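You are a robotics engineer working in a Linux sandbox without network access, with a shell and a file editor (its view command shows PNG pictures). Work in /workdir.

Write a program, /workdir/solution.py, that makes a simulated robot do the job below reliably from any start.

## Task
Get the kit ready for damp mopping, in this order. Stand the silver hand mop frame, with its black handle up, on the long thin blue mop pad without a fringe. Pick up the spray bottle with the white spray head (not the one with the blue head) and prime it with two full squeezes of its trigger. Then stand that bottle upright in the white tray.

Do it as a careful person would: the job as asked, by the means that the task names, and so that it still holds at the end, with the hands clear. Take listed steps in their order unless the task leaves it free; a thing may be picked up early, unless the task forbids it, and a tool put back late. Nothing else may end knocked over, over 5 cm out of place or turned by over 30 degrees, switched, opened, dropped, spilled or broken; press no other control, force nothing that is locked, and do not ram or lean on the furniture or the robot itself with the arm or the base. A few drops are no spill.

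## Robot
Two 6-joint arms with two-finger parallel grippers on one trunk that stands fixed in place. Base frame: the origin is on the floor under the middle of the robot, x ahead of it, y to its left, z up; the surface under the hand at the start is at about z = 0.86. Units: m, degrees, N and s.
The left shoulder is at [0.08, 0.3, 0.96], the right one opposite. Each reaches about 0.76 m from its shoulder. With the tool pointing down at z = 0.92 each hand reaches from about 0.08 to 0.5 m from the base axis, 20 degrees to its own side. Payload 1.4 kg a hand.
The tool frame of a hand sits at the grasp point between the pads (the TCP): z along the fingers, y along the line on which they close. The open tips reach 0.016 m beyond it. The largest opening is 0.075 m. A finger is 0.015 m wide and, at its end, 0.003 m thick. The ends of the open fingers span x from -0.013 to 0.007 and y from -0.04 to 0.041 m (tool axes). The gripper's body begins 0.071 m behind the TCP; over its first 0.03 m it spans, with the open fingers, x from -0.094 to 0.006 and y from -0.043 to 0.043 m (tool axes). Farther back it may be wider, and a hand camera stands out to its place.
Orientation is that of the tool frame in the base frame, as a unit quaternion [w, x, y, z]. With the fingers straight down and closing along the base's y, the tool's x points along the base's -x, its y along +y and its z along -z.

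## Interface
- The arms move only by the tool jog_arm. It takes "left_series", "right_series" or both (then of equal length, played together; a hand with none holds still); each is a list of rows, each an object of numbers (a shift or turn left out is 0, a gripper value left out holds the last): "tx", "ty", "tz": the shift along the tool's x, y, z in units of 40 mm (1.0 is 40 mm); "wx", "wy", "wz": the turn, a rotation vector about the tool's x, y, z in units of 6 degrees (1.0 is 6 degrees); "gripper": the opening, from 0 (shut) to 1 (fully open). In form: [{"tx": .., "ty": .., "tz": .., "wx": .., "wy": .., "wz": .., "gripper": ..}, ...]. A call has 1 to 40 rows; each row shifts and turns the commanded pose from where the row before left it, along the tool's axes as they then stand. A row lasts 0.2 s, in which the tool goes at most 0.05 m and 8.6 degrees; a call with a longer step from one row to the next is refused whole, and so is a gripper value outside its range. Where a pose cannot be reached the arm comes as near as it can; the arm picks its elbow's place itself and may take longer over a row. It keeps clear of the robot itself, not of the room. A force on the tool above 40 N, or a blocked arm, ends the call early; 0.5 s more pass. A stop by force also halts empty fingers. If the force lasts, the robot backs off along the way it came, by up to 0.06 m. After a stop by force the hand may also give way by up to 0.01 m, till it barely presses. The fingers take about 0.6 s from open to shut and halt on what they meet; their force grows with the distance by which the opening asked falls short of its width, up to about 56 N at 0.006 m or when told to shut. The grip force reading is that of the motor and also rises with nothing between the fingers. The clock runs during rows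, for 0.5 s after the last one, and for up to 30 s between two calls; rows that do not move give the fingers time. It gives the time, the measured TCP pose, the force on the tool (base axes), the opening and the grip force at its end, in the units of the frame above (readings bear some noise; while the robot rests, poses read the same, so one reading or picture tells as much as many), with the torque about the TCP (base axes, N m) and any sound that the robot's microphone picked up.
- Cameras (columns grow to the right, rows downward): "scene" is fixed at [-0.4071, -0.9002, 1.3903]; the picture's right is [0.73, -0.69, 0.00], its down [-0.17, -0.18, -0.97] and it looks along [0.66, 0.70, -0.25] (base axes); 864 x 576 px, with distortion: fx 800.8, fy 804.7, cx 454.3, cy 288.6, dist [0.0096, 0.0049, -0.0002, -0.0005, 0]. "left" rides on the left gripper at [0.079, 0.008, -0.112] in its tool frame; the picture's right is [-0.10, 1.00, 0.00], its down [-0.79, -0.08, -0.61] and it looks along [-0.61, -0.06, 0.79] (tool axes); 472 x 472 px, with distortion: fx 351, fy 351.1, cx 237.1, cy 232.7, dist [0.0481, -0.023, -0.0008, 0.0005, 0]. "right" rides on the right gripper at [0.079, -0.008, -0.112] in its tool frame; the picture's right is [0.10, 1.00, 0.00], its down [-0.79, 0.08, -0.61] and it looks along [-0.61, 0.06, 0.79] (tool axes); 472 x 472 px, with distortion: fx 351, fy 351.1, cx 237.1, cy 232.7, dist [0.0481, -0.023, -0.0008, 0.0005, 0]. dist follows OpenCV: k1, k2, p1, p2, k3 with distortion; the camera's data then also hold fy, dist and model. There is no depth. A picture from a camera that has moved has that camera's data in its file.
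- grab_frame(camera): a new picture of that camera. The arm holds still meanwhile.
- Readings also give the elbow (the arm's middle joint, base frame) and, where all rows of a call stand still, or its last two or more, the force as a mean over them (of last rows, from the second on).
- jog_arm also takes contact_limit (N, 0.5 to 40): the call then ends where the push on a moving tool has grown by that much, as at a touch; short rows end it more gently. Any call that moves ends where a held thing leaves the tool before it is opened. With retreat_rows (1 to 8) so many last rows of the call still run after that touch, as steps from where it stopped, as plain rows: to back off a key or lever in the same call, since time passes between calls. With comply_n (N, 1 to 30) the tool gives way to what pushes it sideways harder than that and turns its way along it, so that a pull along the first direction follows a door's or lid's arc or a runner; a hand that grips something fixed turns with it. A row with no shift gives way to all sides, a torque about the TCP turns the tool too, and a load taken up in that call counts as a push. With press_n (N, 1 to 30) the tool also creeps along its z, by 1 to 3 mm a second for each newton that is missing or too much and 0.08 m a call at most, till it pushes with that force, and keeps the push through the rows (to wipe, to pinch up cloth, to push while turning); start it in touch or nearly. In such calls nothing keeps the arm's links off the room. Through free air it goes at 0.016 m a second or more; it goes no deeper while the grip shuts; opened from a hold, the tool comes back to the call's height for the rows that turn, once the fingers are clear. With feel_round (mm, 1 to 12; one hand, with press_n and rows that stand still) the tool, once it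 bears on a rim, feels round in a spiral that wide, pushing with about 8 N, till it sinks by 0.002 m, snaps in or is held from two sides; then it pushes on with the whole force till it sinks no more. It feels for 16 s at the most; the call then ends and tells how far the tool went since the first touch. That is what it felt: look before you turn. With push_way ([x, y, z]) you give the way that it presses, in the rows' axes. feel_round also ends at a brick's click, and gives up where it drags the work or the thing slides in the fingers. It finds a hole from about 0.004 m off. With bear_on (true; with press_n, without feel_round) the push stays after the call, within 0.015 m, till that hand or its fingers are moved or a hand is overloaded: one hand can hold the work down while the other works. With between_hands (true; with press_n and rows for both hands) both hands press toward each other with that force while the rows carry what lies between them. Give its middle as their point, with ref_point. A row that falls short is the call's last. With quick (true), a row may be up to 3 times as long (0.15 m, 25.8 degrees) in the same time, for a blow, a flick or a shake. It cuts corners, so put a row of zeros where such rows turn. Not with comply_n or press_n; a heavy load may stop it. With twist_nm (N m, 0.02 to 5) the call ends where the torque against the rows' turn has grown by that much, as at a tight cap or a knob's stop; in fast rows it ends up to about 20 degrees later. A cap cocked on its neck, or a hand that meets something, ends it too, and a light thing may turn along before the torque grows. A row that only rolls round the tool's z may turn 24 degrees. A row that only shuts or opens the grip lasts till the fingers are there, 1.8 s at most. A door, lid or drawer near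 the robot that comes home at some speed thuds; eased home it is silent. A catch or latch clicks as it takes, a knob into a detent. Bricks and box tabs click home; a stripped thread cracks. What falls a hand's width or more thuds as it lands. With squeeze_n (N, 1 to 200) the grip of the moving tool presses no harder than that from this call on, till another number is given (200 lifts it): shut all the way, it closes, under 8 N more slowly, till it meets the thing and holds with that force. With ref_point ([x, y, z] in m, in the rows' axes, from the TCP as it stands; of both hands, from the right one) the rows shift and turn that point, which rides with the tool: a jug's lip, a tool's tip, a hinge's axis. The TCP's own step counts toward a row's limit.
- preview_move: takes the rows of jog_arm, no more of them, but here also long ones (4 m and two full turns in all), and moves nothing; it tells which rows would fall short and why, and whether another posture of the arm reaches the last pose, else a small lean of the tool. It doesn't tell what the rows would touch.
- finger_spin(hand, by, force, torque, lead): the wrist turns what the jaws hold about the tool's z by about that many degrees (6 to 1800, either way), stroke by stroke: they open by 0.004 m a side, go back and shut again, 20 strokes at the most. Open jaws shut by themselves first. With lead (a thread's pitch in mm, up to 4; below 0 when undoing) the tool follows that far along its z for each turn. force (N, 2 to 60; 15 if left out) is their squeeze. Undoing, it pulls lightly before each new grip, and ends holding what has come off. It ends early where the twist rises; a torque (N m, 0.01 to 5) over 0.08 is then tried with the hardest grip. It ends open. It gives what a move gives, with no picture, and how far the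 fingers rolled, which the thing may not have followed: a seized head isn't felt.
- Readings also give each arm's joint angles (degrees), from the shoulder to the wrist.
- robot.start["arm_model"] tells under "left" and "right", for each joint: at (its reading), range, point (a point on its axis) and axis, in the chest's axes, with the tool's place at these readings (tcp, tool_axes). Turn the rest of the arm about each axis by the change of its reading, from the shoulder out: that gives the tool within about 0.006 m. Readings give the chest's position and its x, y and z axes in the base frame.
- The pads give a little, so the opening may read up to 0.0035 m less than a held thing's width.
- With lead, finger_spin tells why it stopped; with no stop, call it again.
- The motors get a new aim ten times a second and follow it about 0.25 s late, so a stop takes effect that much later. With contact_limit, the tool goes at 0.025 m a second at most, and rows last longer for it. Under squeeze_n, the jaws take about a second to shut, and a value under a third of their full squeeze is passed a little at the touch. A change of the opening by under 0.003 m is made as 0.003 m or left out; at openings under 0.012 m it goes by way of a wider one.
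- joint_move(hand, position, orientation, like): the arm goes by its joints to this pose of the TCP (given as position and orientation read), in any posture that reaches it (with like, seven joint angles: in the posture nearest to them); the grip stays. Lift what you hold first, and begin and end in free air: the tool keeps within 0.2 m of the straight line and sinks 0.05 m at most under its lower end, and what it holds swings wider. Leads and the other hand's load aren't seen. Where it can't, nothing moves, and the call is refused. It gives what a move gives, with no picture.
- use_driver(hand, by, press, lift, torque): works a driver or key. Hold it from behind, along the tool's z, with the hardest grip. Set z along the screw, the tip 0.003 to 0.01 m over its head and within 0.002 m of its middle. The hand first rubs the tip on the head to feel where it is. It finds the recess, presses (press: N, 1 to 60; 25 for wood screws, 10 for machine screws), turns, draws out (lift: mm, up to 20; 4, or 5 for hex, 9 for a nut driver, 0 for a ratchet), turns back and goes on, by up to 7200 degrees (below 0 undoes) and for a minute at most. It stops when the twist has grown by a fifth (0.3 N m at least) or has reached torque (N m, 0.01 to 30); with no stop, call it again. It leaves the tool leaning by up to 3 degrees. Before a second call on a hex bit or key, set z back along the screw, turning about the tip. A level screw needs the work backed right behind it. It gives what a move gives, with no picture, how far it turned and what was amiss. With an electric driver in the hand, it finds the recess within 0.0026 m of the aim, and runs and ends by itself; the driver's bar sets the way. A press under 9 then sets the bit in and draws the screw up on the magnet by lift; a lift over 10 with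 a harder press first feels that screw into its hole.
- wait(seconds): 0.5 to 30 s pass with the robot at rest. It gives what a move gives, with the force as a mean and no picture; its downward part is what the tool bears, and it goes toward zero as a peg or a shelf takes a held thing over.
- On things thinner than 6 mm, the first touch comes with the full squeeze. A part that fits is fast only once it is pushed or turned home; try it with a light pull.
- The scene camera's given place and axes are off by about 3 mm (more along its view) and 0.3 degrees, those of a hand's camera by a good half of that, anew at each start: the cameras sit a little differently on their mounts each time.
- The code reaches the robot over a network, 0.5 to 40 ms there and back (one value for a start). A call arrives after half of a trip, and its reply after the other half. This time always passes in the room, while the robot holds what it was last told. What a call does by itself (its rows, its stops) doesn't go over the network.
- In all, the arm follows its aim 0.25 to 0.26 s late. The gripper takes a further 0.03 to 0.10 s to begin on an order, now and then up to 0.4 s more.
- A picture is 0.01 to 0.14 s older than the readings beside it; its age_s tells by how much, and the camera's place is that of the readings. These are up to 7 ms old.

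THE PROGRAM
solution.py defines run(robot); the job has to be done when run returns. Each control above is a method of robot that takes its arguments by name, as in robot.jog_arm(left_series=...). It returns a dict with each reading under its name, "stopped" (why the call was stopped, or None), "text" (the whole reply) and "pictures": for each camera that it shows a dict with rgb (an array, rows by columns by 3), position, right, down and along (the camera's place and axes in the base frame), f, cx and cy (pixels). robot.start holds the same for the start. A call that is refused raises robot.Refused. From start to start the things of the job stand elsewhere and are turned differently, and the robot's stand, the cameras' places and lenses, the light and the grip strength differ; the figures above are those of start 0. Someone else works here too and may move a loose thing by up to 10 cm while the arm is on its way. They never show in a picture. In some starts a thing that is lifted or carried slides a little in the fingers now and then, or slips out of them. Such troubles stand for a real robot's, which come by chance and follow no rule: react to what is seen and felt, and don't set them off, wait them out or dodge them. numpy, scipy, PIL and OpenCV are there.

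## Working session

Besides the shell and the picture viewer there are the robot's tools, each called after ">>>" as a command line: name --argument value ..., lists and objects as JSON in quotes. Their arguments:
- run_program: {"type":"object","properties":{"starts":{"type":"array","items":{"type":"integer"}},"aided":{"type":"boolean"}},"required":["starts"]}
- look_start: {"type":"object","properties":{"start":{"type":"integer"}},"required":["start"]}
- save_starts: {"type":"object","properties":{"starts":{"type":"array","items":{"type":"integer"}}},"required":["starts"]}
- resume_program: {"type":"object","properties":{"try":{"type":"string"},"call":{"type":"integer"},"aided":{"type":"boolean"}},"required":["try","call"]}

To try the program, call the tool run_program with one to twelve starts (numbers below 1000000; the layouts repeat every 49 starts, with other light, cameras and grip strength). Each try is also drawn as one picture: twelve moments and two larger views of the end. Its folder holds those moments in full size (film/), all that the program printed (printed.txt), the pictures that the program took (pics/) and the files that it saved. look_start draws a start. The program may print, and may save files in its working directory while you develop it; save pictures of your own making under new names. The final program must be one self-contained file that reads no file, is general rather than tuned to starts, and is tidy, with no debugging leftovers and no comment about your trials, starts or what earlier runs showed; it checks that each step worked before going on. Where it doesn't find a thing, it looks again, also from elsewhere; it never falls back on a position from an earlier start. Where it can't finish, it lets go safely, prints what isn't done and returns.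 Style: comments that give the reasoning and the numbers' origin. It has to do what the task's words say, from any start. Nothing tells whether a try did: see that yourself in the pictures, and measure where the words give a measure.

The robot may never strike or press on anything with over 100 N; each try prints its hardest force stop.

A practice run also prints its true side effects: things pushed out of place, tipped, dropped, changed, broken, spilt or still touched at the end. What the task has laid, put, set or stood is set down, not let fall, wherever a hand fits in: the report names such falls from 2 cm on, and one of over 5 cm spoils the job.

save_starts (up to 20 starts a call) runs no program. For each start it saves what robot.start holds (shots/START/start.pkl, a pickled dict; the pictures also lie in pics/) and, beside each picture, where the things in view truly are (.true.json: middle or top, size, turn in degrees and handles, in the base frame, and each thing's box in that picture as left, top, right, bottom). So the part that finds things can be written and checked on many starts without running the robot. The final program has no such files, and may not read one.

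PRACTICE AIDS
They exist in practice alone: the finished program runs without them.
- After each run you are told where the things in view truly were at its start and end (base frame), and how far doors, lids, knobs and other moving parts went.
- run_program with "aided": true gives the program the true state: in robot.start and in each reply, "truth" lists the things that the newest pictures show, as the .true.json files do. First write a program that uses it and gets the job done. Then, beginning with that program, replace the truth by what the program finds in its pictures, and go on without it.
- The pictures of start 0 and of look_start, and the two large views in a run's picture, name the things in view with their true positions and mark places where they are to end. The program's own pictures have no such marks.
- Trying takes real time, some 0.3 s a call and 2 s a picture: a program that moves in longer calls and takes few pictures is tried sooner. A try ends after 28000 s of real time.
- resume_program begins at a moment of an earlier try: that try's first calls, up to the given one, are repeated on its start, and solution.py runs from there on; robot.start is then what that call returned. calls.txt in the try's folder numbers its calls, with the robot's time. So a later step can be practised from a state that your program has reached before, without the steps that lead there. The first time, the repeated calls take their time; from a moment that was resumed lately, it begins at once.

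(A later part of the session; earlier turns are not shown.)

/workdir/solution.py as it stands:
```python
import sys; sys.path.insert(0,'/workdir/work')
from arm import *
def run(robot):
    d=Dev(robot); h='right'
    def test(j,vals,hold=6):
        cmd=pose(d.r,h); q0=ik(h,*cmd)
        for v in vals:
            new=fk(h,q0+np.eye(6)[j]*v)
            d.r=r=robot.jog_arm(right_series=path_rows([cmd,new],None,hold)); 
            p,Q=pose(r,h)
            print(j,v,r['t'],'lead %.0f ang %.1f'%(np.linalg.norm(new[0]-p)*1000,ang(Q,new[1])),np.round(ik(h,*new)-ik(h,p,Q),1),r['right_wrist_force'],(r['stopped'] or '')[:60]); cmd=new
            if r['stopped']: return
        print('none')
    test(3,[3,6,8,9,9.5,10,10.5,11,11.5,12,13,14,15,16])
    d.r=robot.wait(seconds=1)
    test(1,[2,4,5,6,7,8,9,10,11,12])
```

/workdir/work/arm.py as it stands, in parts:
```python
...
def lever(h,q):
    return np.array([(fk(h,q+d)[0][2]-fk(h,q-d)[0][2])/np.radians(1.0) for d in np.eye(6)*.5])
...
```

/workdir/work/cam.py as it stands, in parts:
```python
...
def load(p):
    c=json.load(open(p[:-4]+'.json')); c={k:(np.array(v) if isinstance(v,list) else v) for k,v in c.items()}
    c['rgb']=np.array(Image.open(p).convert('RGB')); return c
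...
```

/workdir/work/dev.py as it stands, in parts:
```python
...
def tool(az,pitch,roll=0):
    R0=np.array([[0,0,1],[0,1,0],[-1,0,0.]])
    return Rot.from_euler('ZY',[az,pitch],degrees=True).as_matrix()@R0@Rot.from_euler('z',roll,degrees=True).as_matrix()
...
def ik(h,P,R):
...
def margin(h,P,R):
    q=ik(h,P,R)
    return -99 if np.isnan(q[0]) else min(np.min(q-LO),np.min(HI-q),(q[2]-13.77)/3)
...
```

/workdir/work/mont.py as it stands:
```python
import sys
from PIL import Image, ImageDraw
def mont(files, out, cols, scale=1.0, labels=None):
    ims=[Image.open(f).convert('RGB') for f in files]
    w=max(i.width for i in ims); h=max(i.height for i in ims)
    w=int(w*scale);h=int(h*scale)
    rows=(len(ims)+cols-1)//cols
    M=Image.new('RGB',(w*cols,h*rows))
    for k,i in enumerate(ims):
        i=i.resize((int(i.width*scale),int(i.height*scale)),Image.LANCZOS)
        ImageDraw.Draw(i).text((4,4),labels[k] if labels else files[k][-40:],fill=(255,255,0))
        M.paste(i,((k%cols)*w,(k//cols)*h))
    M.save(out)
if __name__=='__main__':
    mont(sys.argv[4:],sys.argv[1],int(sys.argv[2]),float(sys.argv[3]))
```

```bash
cd /workdir; python3 - <<'EOF'
s=open('solution.py').read()
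s=s[:s.index("    test(3,[3,6")]+"""    test(3,[6,12,16,16.3,16.6,17,17.5,18,19,20,21,22])
    d.r=robot.wait(seconds=1)
    test(1,[2,4,5,6,7,8,9,10,11,12])
"""
open('solution.py','w').write(s)
EOF
```

```text
(no output)
```

>>> resume_program --try "008_start25" --call 33 --aided true

```text
start 25: the program ran to its end; ended at 82 s after 19 calls; force stops 0; side effects: spray disinfectant/cap is still touched; picture: runs/012_start25/film.png
truly, at the start (base frame, m): hand mop frame middle [0.44, -0.26, 0.902], turned -90.0 degrees; damp mop pad middle [0.6, -0.26, 0.865], its own corners [[0.539, -0.061, 0.865], [0.526, -0.454, 0.865], [0.661, -0.459, 0.865], [0.674, -0.066, 0.865]], 100% lying open; disinfectant spray bottle middle [0.55, 0.06, 0.975], turned -90.0 degrees; trigger middle [0.55, 0.097, 1.094], turned to -0.0 degrees (shut 0.0, open 20.0); soaking tray middle [0.476, 0.389, 0.895], turned -167.0 degrees; high absorbency mop pad middle [0.75, 0.32, 0.871], its own corners [[0.673, 0.517, 0.871], [0.687, 0.118, 0.871], [0.827, 0.123, 0.871], [0.813, 0.522, 0.871]], 100% lying open; glove drawer middle [0.54, -0.507, 0.719], slid to 0.0 (shut 0.0, open 0.4); spray head middle [0.55, 0.071, 1.011], turned -90.0 degrees
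truly, at the end (base frame, m): hand mop frame middle [0.598, -0.262, 0.912], turned -92.0 degrees; damp mop pad middle [0.598, -0.262, 0.865], its own corners [[0.538, -0.062, 0.865], [0.523, -0.456, 0.865], [0.658, -0.461, 0.865], [0.673, -0.068, 0.865]], 100% lying open; disinfectant spray bottle middle [0.556, 0.067, 0.979], turned -88.0 degrees; trigger middle [0.563, 0.117, 1.093], turned to -0.0 degrees (shut 0.0, open 20.0); soaking tray middle [0.476, 0.389, 0.895], turned -167.0 degrees; spray head middle [0.558, 0.082, 1.013], turned -88.0 degrees; high absorbency mop pad middle [0.75, 0.32, 0.871], its own corners [[0.673, 0.517, 0.871], [0.687, 0.118, 0.871], [0.827, 0.123, 0.871], [0.813, 0.522, 0.871]], 100% lying open
truly, parts that move: trigger turns from 0 (shut) to 20 (open) degrees: -0 at the start, -0 to -0 on the way, -0 at the end; glove drawer slides from 0 (shut) to 400 (open) mm: 0 at the start, 0 to 0 on the way, 0 at the end
3 6 46.8 lead 22 ang 4.9 [0.  0.  0.8 4.  0.3 0.1] [-0.8, -0.4, -0.1] 
3 12 48.7 lead 45 ang 9.6 [-0.2 -0.   2.3  7.1  0.9  0.6] [0.1, 0.7, 0.0] 
3 16 50.6 lead 60 ang 13.1 [-0.4 -0.   2.8  9.7  1.   1. ] [2.6, 1.7, 1.8] 
3 16.3 52.6 lead 62 ang 13.3 [-0.3  0.   2.8  9.9  1.1  1. ] [4.4, 3.1, 2.8] 
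3 16.6 54.5 lead 62 ang 13.4 [-0.2  0.   2.9  9.9  1.   1. ] [3.1, 3.1, 0.9] 
3 17 56.4 lead 64 ang 13.8 [-0.2  0.   2.9 10.3  1.   1. ] [3.5, 2.5, 1.5] 
3 17.5 58.3 lead 66 ang 14.4 [-0.2  0.1  2.9 10.7  1.1  1.1] [4.1, 2.8, 1.9] 
3 18 60.2 lead 67 ang 14.5 [-0.3  0.1  3.1 10.5  1.1  1.3] [3.7, 2.0, 1.8] 
3 19 62.2 lead 71 ang 15.5 [-0.4  0.2  3.1 11.4  1.2  1.3] [5.6, 3.8, 2.4] 
3 20 64.1 lead 74 ang 16.3 [-0.4  0.2  3.  12.4  1.4  1.3] [5.0, 4.3, 1.7] 
3 21 66.5 lead 82 ang 18.0 [-0.4  0.2  3.4 13.4  1.7  1.6] [-0.6, -0.3, 0.8] stopped in row 7 (right hand): the arm was blocked; the comm
1 2 70.0 lead 20 ang 2.1 [-0.1  1.9 -0.1  0.3 -0.  -0.1] [-3.3, -2.2, 2.6] 
1 4 71.9 lead 40 ang 5.0 [ 0.1  2.7  0.6  1.7 -0.8 -0.2] [-3.3, -3.0, 4.5] 
1 5 73.8 lead 49 ang 6.8 [ 0.1  3.   0.8  3.2 -0.7 -0.5] [-2.9, -1.5, 5.3] 
1 6 75.7 lead 59 ang 8.6 [ 0.   3.2  1.   4.7 -0.8 -0.8] [-4.6, -1.8, 6.5] 
1 7 77.6 lead 69 ang 10.0 [-0.   4.   1.   5.4 -0.7 -1. ] [-3.9, -2.8, 6.4] 
1 8 79.6 lead 79 ang 11.5 [-0.   4.   1.8  6.2 -0.8 -1.3] [-3.9, -2.9, 7.9] 
1 9 82.0 lead 93 ang 13.6 [ 0.1  4.5  2.   7.9 -1.  -2. ] [0.7, 0.8, 0.2] stopped in row 7 (right hand): the arm was blocked; the comm
```

```bash
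cd /workdir/work; cat > /tmp/t1.py <<'EOF'
import sys; sys.path.insert(0,'/workdir/work')
from arm import *
def lead(h,P,Q,W=7.7):
    q=ik(h,P,Q)
    if np.isnan(q[0]): return 999
    return 1000*W*np.sum(lever(h,q)**2/K)
for p in (15,25,35):
  print('pitch',p)
  for x,y in [(.44,-.05),(.44,0),(.44,.05),(.44,.1),(.44,.15),(.48,.1)]:
    s=''
    for a in (-40,-25,-10,5,20):
        P=np.array([x,y,.86+.264+.065]); Q=tool(a,p)
        Qr=tool(a+90,0); Pr=P+[.014*np.cos(np.radians(a)),.014*np.sin(np.radians(a)),-.041]
        s+=' | a%d L%3.0f m%3.0f R%3.0f %3.0f'%(a,lead('left',P,Q),margin('left',P,Q),margin('right',Pr,Qr),margin('right',Pr-.1*Qr[:,2],Qr))
    print(x,y,s)
print('tray')
for p in (15,25,35):
  for x,y in [(.43,.3),(.5,.3),(.57,.3),(.57,.45)]:
    s=''
    for a in (-60,-40,0,40,60):
        P=np.array([x,y,.86+.264+.1]); Q=tool(a,p); P2=P-[0,0,.093]
        s+=' | a%d L%3.0f m%3.0f L%3.0f m%3.0f'%(a,lead('left',P,Q),margin('left',P,Q),lead('left',P2,Q),margin('left',P2,Q))
    print(p,x,y,s)
import json,glob
rows=[]
for i in range(49):
    try: T={t['name']:t for c in ('left','right','scene') for t in json.load(open(f'/workdir/shots/{i}/pics/000_{c}.true.json'))['things']}
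    except Exception: continue
    g=lambda n: (T[n]['centre'][:2]+[T[n].get('yaw',0)]) if n in T else None
    print(i,g('disinfectant spray bottle'),g('soaking tray'),g('hand mop frame'))
EOF
python3 /tmp/t1.py
```

```text
pitch 15
0.44 -0.05  | a-40 L 81 m 22 R 35  39 | a-25 L 76 m 21 R 33  24 | a-10 L 64 m 18 R 21   6 | a5 L 51 m 11 R  5 -99 | a20 L999 m-99 R-99 -99
0.44 0  | a-40 L 79 m 24 R 34  39 | a-25 L 75 m 24 R 32  34 | a-10 L 64 m 22 R 28  14 | a5 L 51 m 18 R 11 -99 | a20 L 41 m  5 R-99 -99
0.44 0.05  | a-40 L 75 m 26 R 32  38 | a-25 L 75 m 26 R 30  35 | a-10 L 65 m 25 R 27  22 | a5 L 52 m 22 R 17   5 | a20 L 42 m 15 R  2 -99
0.44 0.1  | a-40 L 71 m 28 R 29  36 | a-25 L 74 m 28 R 28  34 | a-10 L 67 m 27 R 25  29 | a5 L 54 m 25 R 21  11 | a20 L 42 m 20 R  7 -99
0.44 0.15  | a-40 L 64 m 28 R 26  34 | a-25 L 72 m 29 R 24  32 | a-10 L 69 m 29 R 22  28 | a5 L 58 m 27 R 17  17 | a20 L 45 m 24 R  9   1
0.48 0.1  | a-40 L 73 m 25 R 26  34 | a-25 L 77 m 26 R 24  32 | a-10 L 72 m 25 R 21  27 | a5 L 60 m 23 R 16  10 | a20 L 48 m 19 R  5 -99
pitch 25
0.44 -0.05  | a-40 L 71 m 15 R 35  39 | a-25 L 67 m 14 R 33  24 | a-10 L 57 m  9 R 21   6 | a5 L999 m-99 R  5 -99 | a20 L999 m-99 R-99 -99
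0.44 0  | a-40 L 69 m 19 R 34  39 | a-25 L 66 m 18 R 32  34 | a-10 L 58 m 15 R 28  14 | a5 L 47 m  8 R 11 -99 | a20 L999 m-99 R-99 -99
0.44 0.05  | a-40 L 65 m 21 R 32  38 | a-25 L 65 m 21 R 30  35 | a-10 L 58 m 19 R 27  22 | a5 L 48 m 15 R 17   5 | a20 L 38 m  3 R  2 -99
0.44 0.1  | a-40 L 62 m 22 R 29  36 | a-25 L 64 m 23 R 28  34 | a-10 L 59 m 22 R 25  29 | a5 L 49 m 19 R 21  11 | a20 L 40 m 13 R  7 -99
0.44 0.15  | a-40 L 57 m 23 R 26  34 | a-25 L 62 m 24 R 24  32 | a-10 L 60 m 24 R 22  28 | a5 L 52 m 22 R 17  17 | a20 L 41 m 18 R  9   1
0.48 0.1  | a-40 L 64 m 20 R 26  34 | a-25 L 67 m 20 R 24  32 | a-10 L 63 m 19 R 21  27 | a5 L 54 m 17 R 16  10 | a20 L 44 m 10 R  5 -99
pitch 35
0.44 -0.05  | a-40 L999 m-99 R 35  39 | a-25 L999 m-99 R 33  24 | a-10 L999 m-99 R 21   6 | a5 L999 m-99 R  5 -99 | a20 L999 m-99 R-99 -99
0.44 0  | a-40 L 56 m 10 R 34  39 | a-25 L 54 m  9 R 32  34 | a-10 L 47 m  1 R 28  14 | a5 L999 m-99 R 11 -99 | a20 L999 m-99 R-99 -99
0.44 0.05  | a-40 L 54 m 14 R 32  38 | a-25 L 54 m 14 R 30  35 | a-10 L 49 m 11 R 27  22 | a5 L 40 m  3 R 17   5 | a20 L999 m-99 R  2 -99
0.44 0.1  | a-40 L 51 m 16 R 29  36 | a-25 L 53 m 17 R 28  34 | a-10 L 49 m 15 R 25  29 | a5 L 42 m 12 R 21  11 | a20 L999 m-99 R  7 -99
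0.44 0.15  | a-40 L 47 m 17 R 26  34 | a-25 L 51 m 18 R 24  32 | a-10 L 50 m 18 R 22  28 | a5 L 44 m 16 R 17  17 | a20 L 36 m 11 R  9   1
0.48 0.1  | a-40 L 53 m 12 R 26  34 | a-25 L 55 m 13 R 24  32 | a-10 L 52 m 12 R 21  27 | a5 L 46 m  7 R 16  10 | a20 L999 m-99 R  5 -99
tray
15 0.43 0.3  | a-60 L 31 m -8 L 34 m 14 | a-40 L 40 m 23 L 42 m 31 | a0 L 68 m 27 L 70 m 36 | a40 L 40 m 23 L 42 m 31 | a60 L 31 m -8 L 34 m 14
15 0.5 0.3  | a-60 L999 m-99 L 39 m 16 | a-40 L 48 m 18 L 50 m 28 | a0 L 74 m 24 L 76 m 32 | a40 L 48 m 18 L 50 m 28 | a60 L999 m-99 L 39 m 16
15 0.57 0.3  | a-60 L999 m-99 L 45 m 11 | a-40 L 55 m 10 L 58 m 22 | a0 L 80 m 18 L 82 m 28 | a40 L 55 m 10 L 58 m 22 | a60 L999 m-99 L 45 m 11
15 0.57 0.45  | a-60 L999 m-99 L999 m-99 | a-40 L999 m-99 L 49 m 11 | a0 L 76 m 15 L 79 m 25 | a40 L 71 m 14 L 74 m 24 | a60 L999 m-99 L 58 m 19
25 0.43 0.3  | a-60 L999 m-99 L 31 m 10 | a-40 L 37 m 16 L 40 m 27 | a0 L 58 m 22 L 61 m 32 | a40 L 37 m 16 L 40 m 27 | a60 L999 m-99 L 31 m 10
25 0.5 0.3  | a-60 L999 m-99 L 37 m 12 | a-40 L 43 m  9 L 47 m 23 | a0 L 63 m 18 L 67 m 28 | a40 L 43 m  9 L 47 m 23 | a60 L999 m-99 L 37 m 12
25 0.57 0.3  | a-60 L999 m-99 L999 m-99 | a-40 L999 m-99 L 54 m 16 | a0 L 68 m 10 L 73 m 23 | a40 L999 m-99 L 54 m 16 | a60 L999 m-99 L999 m-99
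25 0.57 0.45  | a-60 L999 m-99 L999 m-99 | a-40 L999 m-99 L999 m-99 | a0 L999 m-99 L 71 m 20 | a40 L999 m-99 L 67 m 18 | a60 L999 m-99 L 54 m 11
35 0.43 0.3  | a-60 L999 m-99 L 28 m  2 | a-40 L 31 m  0 L 36 m 23 | a0 L 46 m 16 L 50 m 27 | a40 L 31 m  0 L 36 m 23 | a60 L999 m-99 L 28 m  2
35 0.5 0.3  | a-60 L999 m-99 L 32 m -4 | a-40 L999 m-99 L 42 m 18 | a0 L 51 m  8 L 56 m 23 | a40 L999 m-99 L 42 m 18 | a60 L999 m-99 L 32 m -4
35 0.57 0.3  | a-60 L999 m-99 L999 m-99 | a-40 L999 m-99 L 47 m  7 | a0 L999 m-99 L 61 m 16 | a40 L999 m-99 L 47 m  7 | a60 L999 m-99 L999 m-99
35 0.57 0.45  | a-60 L999 m-99 L999 m-99 | a-40 L999 m-99 L999 m-99 | a0 L999 m-99 L 60 m 12 | a40 L999 m-99 L 58 m 10 | a60 L999 m-99 L999 m-99
0 [0.55, 0.06, -90.0] [0.487, 0.375, 11.0] [0.382, -0.201, 92.0]
1 [0.6, 0.01, -90.0] [0.491, 0.353, -6.0] [0.47, -0.289, -97.0]
2 [0.55, -0.04, -90.0] [0.457, 0.298, -170.0] [0.44, -0.36, -90.0]
3 [0.55, -0.04, -90.0] [0.514, 0.296, 180.0] [0.389, -0.468, 83.0]
4 [0.55, 0.06, -90.0] [0.486, 0.364, 173.0] [0.386, -0.266, 94.0]
5 [0.55, 0.11, -90.0] [0.444, 0.367, -178.0] [0.416, -0.169, -82.0]
6 [0.6, 0.01, -90.0] [0.502, 0.32, -14.0] [0.464, -0.338, -96.0]
7 [0.6, 0.01, -90.0] [0.517, 0.331, 174.0] [0.426, -0.391, 89.0]
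8 [0.55, 0.11, -90.0] [0.5, 0.38, 0.0] [0.411, -0.239, -84.0]
9 [0.55, 0.06, -90.0] [0.469, 0.354, 16.0] [0.426, -0.235, 99.0]
10 [0.55, 0.16, -90.0] [0.46, 0.468, -9.0] [0.411, -0.275, -93.0]
11 [0.55, 0.06, -90.0] [0.483, 0.415, 5.0] [0.46, -0.234, 88.0]
13 [0.6, 0.01, -90.0] [0.503, 0.301, -164.0] [0.484, -0.378, -96.0]
14 [0.6, 0.01, -90.0] [0.524, 0.322, -158.0] [0.459, -0.213, 94.0]
15 [0.55, 0.06, -90.0] [0.517, 0.376, -180.0] [0.449, -0.343, 96.0]
16 [0.6, 0.01, -90.0] [0.516, 0.339, -174.0] [0.462, -0.305, -101.0]
17 [0.55, -0.04, -90.0] [0.47, 0.239, 5.0] [0.428, -0.376, 80.0]
18 [0.6, 0.01, -90.0] [0.55, 0.28, 0.0] [0.449, -0.334, 81.0]
19 [0.55, 0.11, -90.0] [0.54, 0.419, 180.0] [0.434, -0.284, -84.0]
20 [0.55, 0.06, -90.0] [0.452, 0.364, -173.0] [0.424, -0.269, 77.0]
21 [0.55, -0.14, -90.0] [0.431, 0.198, 3.0] [0.424, -0.362, -83.0]
22 [0.5, 0.01, -90.0] [0.441, 0.323, -179.0] [0.351, -0.243, -92.0]
23 [0.55, 0.06, -90.0] [0.463, 0.348, -164.0] [0.431, -0.401, -81.0]
24 [0.55, 0.06, -90.0] [0.508, 0.388, 174.0] [0.422, -0.24, -99.0]
25 [0.55, 0.06, -90.0] [0.476, 0.389, -167.0] [0.44, -0.26, -90.0]
26 [0.55, 0.06, -90.0] [0.486, 0.394, 163.0] [0.422, -0.301, -92.0]
27 [0.6, 0.01, -90.0] [0.519, 0.32, -171.0] [0.49, -0.31, -90.0]
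28 [0.6, -0.09, -90.0] [0.556, 0.26, -176.0] [0.432, -0.385, -94.0]
29 [0.6, 0.01, -90.0] [0.543, 0.273, -175.0] [0.466, -0.275, -76.0]
30 [0.55, 0.06, -90.0] [0.473, 0.342, -161.0] [0.427, -0.256, -97.0]
31 [0.55, -0.04, -90.0] [0.433, 0.276, -3.0] [0.4, -0.446, 86.0]
32 [0.55, -0.04, -90.0] [0.521, 0.257, 0.0] [0.447, -0.329, -87.0]
33 [0.55, -0.04, -90.0] [0.434, 0.227, 178.0] [0.418, -0.442, -89.0]
34 [0.55, 0.06, -90.0] [0.487, 0.354, 13.0] [0.418, -0.243, -103.0]
35 [0.55, 0.06, -90.0] [0.489, 0.387, -178.0] [0.44, -0.26, -90.0]
36 [0.6, 0.01, -90.0] [0.531, 0.295, -1.0] [0.48, -0.328, 90.0]
37 [0.6, 0.01, -90.0] [0.57, 0.365, 2.0] [0.447, -0.295, 98.0]
38 [0.55, 0.01, -90.0] [0.469, 0.307, -10.0] [0.432, -0.337, 101.0]
39 [0.55, 0.06, -90.0] [0.481, 0.337, -177.0] [0.438, -0.32, -94.0]
40 [0.55, 0.06, -90.0] [0.497, 0.406, -15.0] [0.415, -0.372, -104.0]
41 [0.55, -0.04, -90.0] [0.449, 0.32, 2.0] [0.391, -0.424, -95.0]
42 [0.55, 0.06, -90.0] [0.463, 0.471, -169.0] [0.413, -0.182, 83.0]
43 [0.6, 0.01, -90.0] [0.55, 0.28, 0.0] [0.457, -0.36, 91.0]
44 [0.6, 0.01, -90.0] [0.552, 0.312, 177.0] [0.441, -0.284, 83.0]
45 [0.6, 0.11, -90.0] [0.551, 0.425, 13.0] [0.501, -0.271, 84.0]
46 [0.6, 0.01, -90.0] [0.544, 0.363, 180.0] [0.477, -0.278, -97.0]
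47 [0.55, 0.11, -90.0] [0.5, 0.436, 10.0] [0.441, -0.227, 92.0]
48 [0.55, 0.11, -90.0] [0.444, 0.476, -10.0] [0.453, -0.189, 95.0]
```

```bash
cd /workdir; python3 work/mont.py work/m1.png 4 0.55 shots/{1,2,3,4,5,6,7,8,9,10,11,13,14,15,16,17,18,19,20,21}/pics/000_scene.png; python3 - <<'EOF'
import json,numpy as np
for i in range(51):
    try: T={t['name']:t for t in json.load(open(f'/workdir/shots/{i}/pics/000_scene.true.json'))['things']}
    except Exception: continue
    c=json.load(open(f'/workdir/shots/{i}/pics/000_scene.json'))
    s=''
    for n in ('hand mop frame','damp mop pad','disinfectant spray bottle','soaking tray'):
        if n not in T: s+='   -'; continue
        l,t,r,b=T[n]['box']; f=(min(r,864)-max(l,0))*(min(b,576)-max(t,0))/((r-l)*(b-t)); s+=' %3.0f'%(100*f)
    print(i,np.round(c['position'],1),int(c['f']),s,end=' | ' if i%2 else '\n')
EOF
```

```text
0 [-0.4 -0.9  1.4] 800  100 100 100 100
1 [0.9 0.9 1.4] 800  100 100 100  93 | 2 [ 0.4 -1.   1.5] 575   97 100 100 100
3 [0.8 0.8 1.5] 700  100 100 100  93 | 4 [0.3 0.2 2. ] 507  100 100 100 100
5 [0.9 1.2 1.6] 800  100 100 100 100 | 6 [ 1.  -1.3  1.3] 800  100 100 100 100
7 [1.1 0.7 1.4] 711  100 100 100  93 | 8 [0.9 0.9 1.4] 800  100 100 100  93
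9 [0.9 1.2 1.6] 800  100 100 100 100 | 10 [0.8 1.4 1.4] 800  100 100 100 100
11 [ 0.9 -0.8  1.3] 711   95  91 100 100 | 13 [ 0.9 -0.9  1.5] 632  100  94 100 100 | 14 [0.9 0.9 1.3] 792  100 100 100  92
15 [ 0.9 -0.9  1.3] 788   91  91 100 100 | 16 [ 1.  -0.8  1.5] 679  100  90 100 100
17 [ 0.9 -0.9  1.5] 653  100  91 100 100 | 18 [ 0.9 -0.9  1.3] 773  100  91 100 100
19 [ 1.  -0.9  1.3] 800   92  91 100 100 | 20 [1.  1.2 1.6] 800  100 100 100 100
21 [ 1.  -0.9  1.4] 693  100  89 100 100 | 22 [0.8 0.8 1.3] 771  100 100 100  92
23 [0.9 0.9 1.5] 800  100 100 100  92 | 24 [0.8 0.9 1.4] 775  100 100 100  93
25 [ 1.  -0.9  1.3] 800   91  89 100 100 | 26 [1.1 1.2 1.5] 800  100 100 100 100
27 [0.8 1.2 1.6] 800  100 100 100 100 | 28 [0.8 1.2 1.6] 800  100 100 100 100
29 [0.8 0.8 1.4] 782  100 100 100  94 | 30 [ 1.1 -1.5  1.8] 800  100 100 100 100
31 [ 1.  -1.3  1.5] 800  100 100 100 100 | 32 [-0.3 -0.7  1.3] 689  100 100 100 100
33 [-0.4 -0.7  1.3] 653  100 100 100 100 | 34 [1.1 0.8 1.3] 723  100 100 100  91
35 [1.  0.9 1.4] 800  100 100 100  93 | 36 [ 1.  -0.9  1.3] 783   91  89 100 100
37 [ 1.1 -0.8  1.3] 800  100  89 100  94 | 38 [1.1 1.1 1.6] 800  100 100 100 100
39 [0.9 0.9 1.4] 800  100 100 100  93 | 40 [1.  0.9 1.4] 754  100 100 100  93
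41 [1.  0.7 1.5] 722  100 100 100  93 | 42 [0.8 1.  1.4] 800  100 100 100  92
43 [ 1.  -1.3  1.3] 800  100 100 100 100 | 44 [ 1.  -0.8  1.2] 773  100  89 100 100
45 [1.1 1.3 1.4] 800  100 100 100 100 | 46 [ 1.  -0.8  1.2] 770  100  90 100 100
47 [ 1.  -0.7  1.4] 708   94  90 100 100 | 48 [ 0.8 -0.8  1.4] 638  100  92 100 100
49 [-0.7 -1.2  1.4] 800  100 100 100 100 | 50 [0.9 0.9 1.3] 800  100 100 100  92
```

View /workdir/work/m1.png

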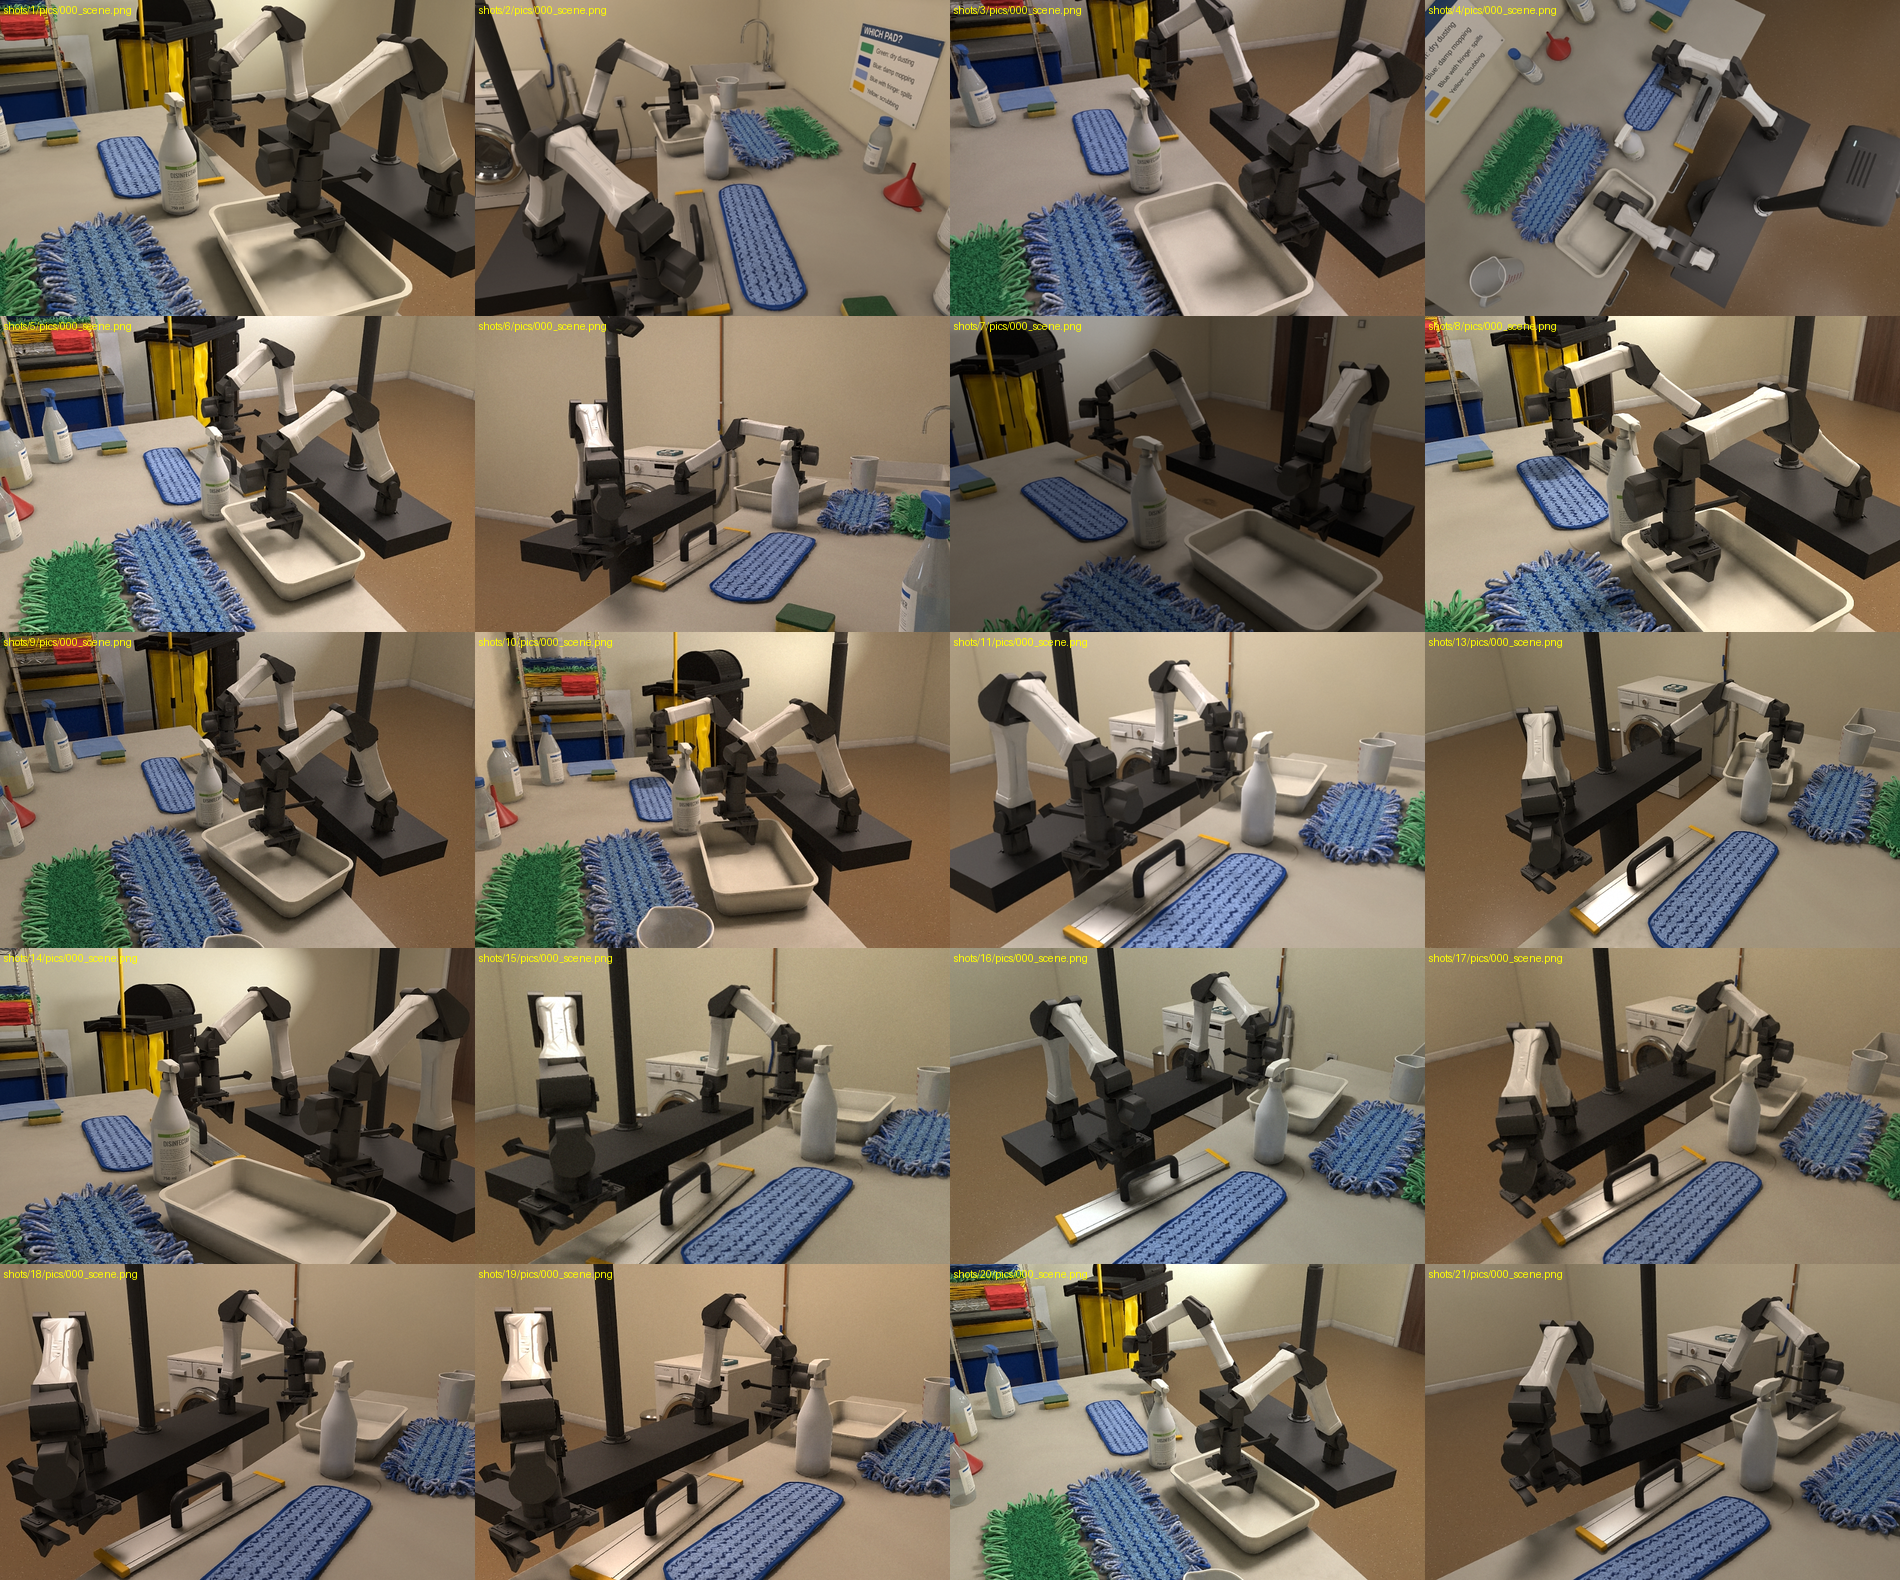

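```bash
cd /workdir; df -h . | tail -1; python3 - <<'EOF'
import pickle,numpy as np,json
seen={}
for i in range(51):
    try: s=pickle.load(open(f'shots/{i}/start.pkl','rb'))
    except Exception: continue
    ch=[k for k in s if 'chest' in k]
    key=(tuple(np.round(s['left_position'],2)),tuple(np.round(s['left_orientation'],1)+0),tuple(np.round(s['right_position'],2)),tuple(np.round(s['right_orientation'],1)+0),tuple(np.round(s['chest position'],2)+0))
    seen.setdefault(str([[float(x) for x in k] for k in key]),[]).append(i)
for k,v in seen.items(): print(k,v)
print(s.keys()); print(s['text'][:1500]); print({k:v for k,v in s['pictures']['left'].items() if k!='rgb'})
EOF
```

```text
/dev/vda        252G  1.8G   80G   3% /
[[0.5, 0.3, 0.88], [0.0, 0.0, 1.0, 0.0], [0.5, -0.3, 0.88], [0.0, 0.0, 1.0, 0.0], [0.0, 0.0, 0.96]] [0, 8]
[[0.4, 0.3, 0.89], [0.0, 0.0, 1.0, 0.0], [0.31, -0.3, 0.88], [0.0, 0.0, 1.0, 0.0], [0.0, 0.0, 0.96]] [1, 5, 9, 50]
[[0.4, 0.3, 0.89], [0.0, 0.0, 1.0, 0.0], [0.28, -0.57, 0.89], [0.0, 0.0, 1.0, 0.0], [0.0, 0.0, 0.96]] [2]
[[0.31, 0.3, 0.88], [0.0, 0.0, 1.0, 0.0], [0.27, -0.58, 0.89], [0.0, 0.0, 1.0, 0.0], [0.0, 0.0, 0.96]] [3]
[[0.4, 0.3, 0.89], [0.0, 0.0, 1.0, 0.0], [0.5, -0.3, 0.88], [0.0, 0.0, 1.0, 0.0], [0.0, 0.0, 0.96]] [4]
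[[0.5, 0.3, 0.89], [0.0, 0.0, 1.0, 0.0], [0.31, -0.56, 0.89], [0.0, 0.0, 1.0, 0.0], [0.0, 0.0, 0.96]] [6]
[[0.31, 0.3, 0.89], [0.0, 0.0, 1.0, 0.0], [0.3, -0.56, 0.89], [0.0, 0.0, 1.0, 0.0], [0.0, 0.0, 0.96]] [7, 18]
[[0.4, 0.3, 0.89], [0.0, 0.0, 1.0, 0.0], [0.5, -0.3, 0.89], [0.0, 0.0, 1.0, 0.0], [0.0, 0.0, 0.96]] [10, 22, 42]
[[0.3, 0.25, 0.89], [0.0, 0.0, 1.0, 0.0], [0.31, -0.3, 0.88], [0.0, 0.0, 1.0, 0.0], [0.0, 0.0, 0.96]] [11]
[[0.5, 0.3, 0.89], [0.0, 0.0, 1.0, 0.0], [0.3, -0.56, 0.89], [0.0, 0.0, 1.0, 0.0], [0.0, 0.0, 0.96]] [13]
[[0.31, 0.3, 0.89], [0.0, 0.0, 1.0, 0.0], [0.31, -0.3, 0.88], [0.0, 0.0, 1.0, 0.0], [0.0, 0.0, 0.96]] [14, 27, 45, 46, 47]
[[0.31, 0.3, 0.89], [0.0, 0.0, 1.0, 0.0], [0.32, -0.54, 0.89], [0.0, 0.0, 1.0, 0.0], [0.0, 0.0, 0.96]] [15]
[[0.31, 0.3, 0.88], [0.0, 0.0, 1.0, 0.0], [0.31, -0.3, 0.88], [0.0, 0.0, 1.0, 0.0], [0.0, 0.0, 0.96]] [16, 29, 36, 44]
[[0.4, 0.3, 0.89], [0.0, 0.0, 1.0, 0.0], [0.28, -0.58, 0.89], [0.0, 0.0, 1.0, 0.0], [0.0, 0.0, 0.96]] [17]
[[0.31, 0.3, 0.89], [0.0, 0.0, 1.0, 0.0], [0.34, -0.52, 0.89], [0.0, 0.0, 1.0, 0.0], [0.0, 0.0, 0.96]] [19]
[[0.4, 0.3, 0.88], [0.0, 0.0, 1.0, 0.0], [0.33, -0.53, 0.89], [0.0, 0.0, 1.0, 0.0], [0.0, 0.0, 0.96]] [20]
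[[0.4, 0.3, 0.89], [0.0, 0.0, 1.0, 0.0], [0.25, -0.6, 0.89], [0.0, 0.0, 1.0, 0.0], [0.0, 0.0, 0.96]] [21]
[[0.4, 0.3, 0.89], [0.0, 0.0, 1.0, 0.0], [0.31, -0.55, 0.89], [0.0, 0.0, 1.0, 0.0], [0.0, 0.0, 0.96]] [23]
[[0.5, 0.3, 0.89], [0.0, 0.0, 1.0, 0.0], [0.31, -0.3, 0.88], [0.0, 0.0, 1.0, 0.0], [0.0, 0.0, 0.96]] [24]
[[0.5, 0.3, 0.88], [0.0, 0.0, 1.0, 0.0], [0.33, -0.53, 0.89], [0.0, 0.0, 1.0, 0.0], [0.0, 0.0, 0.96]] [25]
[[0.4, 0.3, 0.89], [0.0, 0.0, 1.0, 0.0], [0.33, -0.54, 0.89], [0.0, 0.0, 1.0, 0.0], [0.0, 0.0, 0.96]] [26]
[[0.3, 0.3, 0.89], [0.0, 0.0, 1.0, 0.0], [0.27, -0.58, 0.89], [0.0, 0.0, 1.0, 0.0], [0.0, 0.0, 0.96]] [28]
[[0.5, 0.3, 0.88], [0.0, 0.0, 1.0, 0.0], [0.33, -0.54, 0.89], [0.0, 0.0, 1.0, 0.0], [0.0, 0.0, 0.96]] [30]
[[0.4, 0.3, 0.89], [0.0, 0.0, 1.0, 0.0], [0.27, -0.58, 0.89], [0.0, 0.0, 1.0, 0.0], [0.0, 0.0, 0.96]] [31, 33]
[[0.31, 0.3, 0.89], [0.0, 0.0, 1.0, 0.0], [0.28, -0.57, 0.89], [0.0, 0.0, 1.0, 0.0], [0.0, 0.0, 0.96]] [32]
[[0.5, 0.3, 0.89], [0.0, 0.0, 1.0, 0.0], [0.31, -0.3, 0.89], [0.0, 0.0, 1.0, 0.0], [0.0, 0.0, 0.96]] [34]
[[0.5, 0.3, 0.89], [0.0, 0.0, 1.0, 0.0], [0.33, -0.53, 0.89], [0.0, 0.0, 1.0, 0.0], [0.0, 0.0, 0.96]] [35]
[[0.3, 0.3, 0.89], [0.0, 0.0, 1.0, 0.0], [0.31, -0.55, 0.89], [0.0, 0.0, 1.0, 0.0], [0.0, 0.0, 0.96]] [37]
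[[0.4, 0.3, 0.89], [0.0, 0.0, 1.0, 0.0], [0.3, -0.56, 0.89], [0.0, 0.0, 1.0, 0.0], [0.0, 0.0, 0.96]] [38]
[[0.4, 0.3, 0.89], [0.0, 0.0, 1.0, 0.0], [0.32, -0.54, 0.89], [0.0, 0.0, 1.0, 0.0], [0.0, 0.0, 0.96]] [39]
[[0.24, 0.46, 1.03], [0.0, 0.0, 1.0, 0.0], [0.26, -0.48, 0.88], [0.0, 0.0, 1.0, 0.0], [0.0, 0.0, 0.96]] [40]
[[0.4, 0.3, 0.88], [0.0, 0.0, 1.0, 0.0], [0.5, -0.31, 0.89], [0.0, 0.0, 1.0, 0.0], [0.0, 0.0, 0.96]] [41]
[[0.3, 0.3, 0.89], [0.0, 0.0, 1.0, 0.0], [0.3, -0.56, 0.89], [0.0, 0.0, 1.0, 0.0], [0.0, 0.0, 0.96]] [43]
[[0.4, 0.3, 0.89], [0.0, 0.0, 1.0, 0.0], [0.31, -0.3, 0.89], [0.0, 0.0, 1.0, 0.0], [0.0, 0.0, 0.96]] [48]
[[0.5, 0.3, 0.89], [0.0, 0.0, 1.0, 0.0], [0.5, -0.3, 0.88], [0.0, 0.0, 1.0, 0.0], [0.0, 0.0, 0.96]] [49]
dict_keys(['stopped', 'text', 't', 'left_position', 'left_orientation', 'left_wrist_force', 'left_ft_torque', 'left_finger_gap', 'left_grip_force', 'left_joint angles', 'left_elbow', 'right_position', 'right_orientation', 'right_wrist_force', 'right_ft_torque', 'right_finger_gap', 'right_grip_force', 'right_joint angles', 'right_elbow', 'chest position', 'chest axes', 'pictures', 'arm_model'])
t: 0.0
left_position: [0.3977, 0.3, 0.8868]
left_orientation: [0.002, 0.004, 1.0, 0.004]
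left_wrist_force: [-0.4, 0.4, -0.1]
left_ft_torque: [0.0, 0.03, -0.02]
left_finger_gap: 0.075
left_grip_force: 0.1
left_joint angles: [0.2, 26.6, 0.0, 93.0, 60.2, 90.4, -0.3]
left_elbow: [0.198, 0.2992, 1.196]
right_position: [0.3068, -0.3, 0.8844]
right_orientation: [0.003, -0.004, 1.0, -0.002]
right_wrist_force: [0.0, 0.0, -0.7]
right_ft_torque: [0.0, -0.02, -0.01]
right_finger_gap: 0.075
right_grip_force: 0.1
right_joint angles: [0.2, 8.0, 0.0, 118.3, 53.4, 90.2, -0.3]
right_elbow: [0.1168, -0.2998, 1.221]
chest position: [0.0002, 0.0, 0.96]
chest axes: [[1.0, 0.0, 0.0], [0.0, 1.0, 0.0], [0.0, 0.0, 1.0]]
{'position': array([0.3181, 0.3073, 0.9975]), 'right': array([0.1054, 0.9944, 0.0055]), 'down': array([ 0.7835, -0.0865,  0.6153]), 'along': array([ 0.6123, -0.0605, -0.7883]), 'f': 351.0, 'cx': 237.1, 'cy': 232.7, 'fy': 351.1, 'dist': array([ 0.0481, -0.023 , -0.0008,  0.0005,  0.    ]), 'model': 'radial', 'age_s': 0.037}
```

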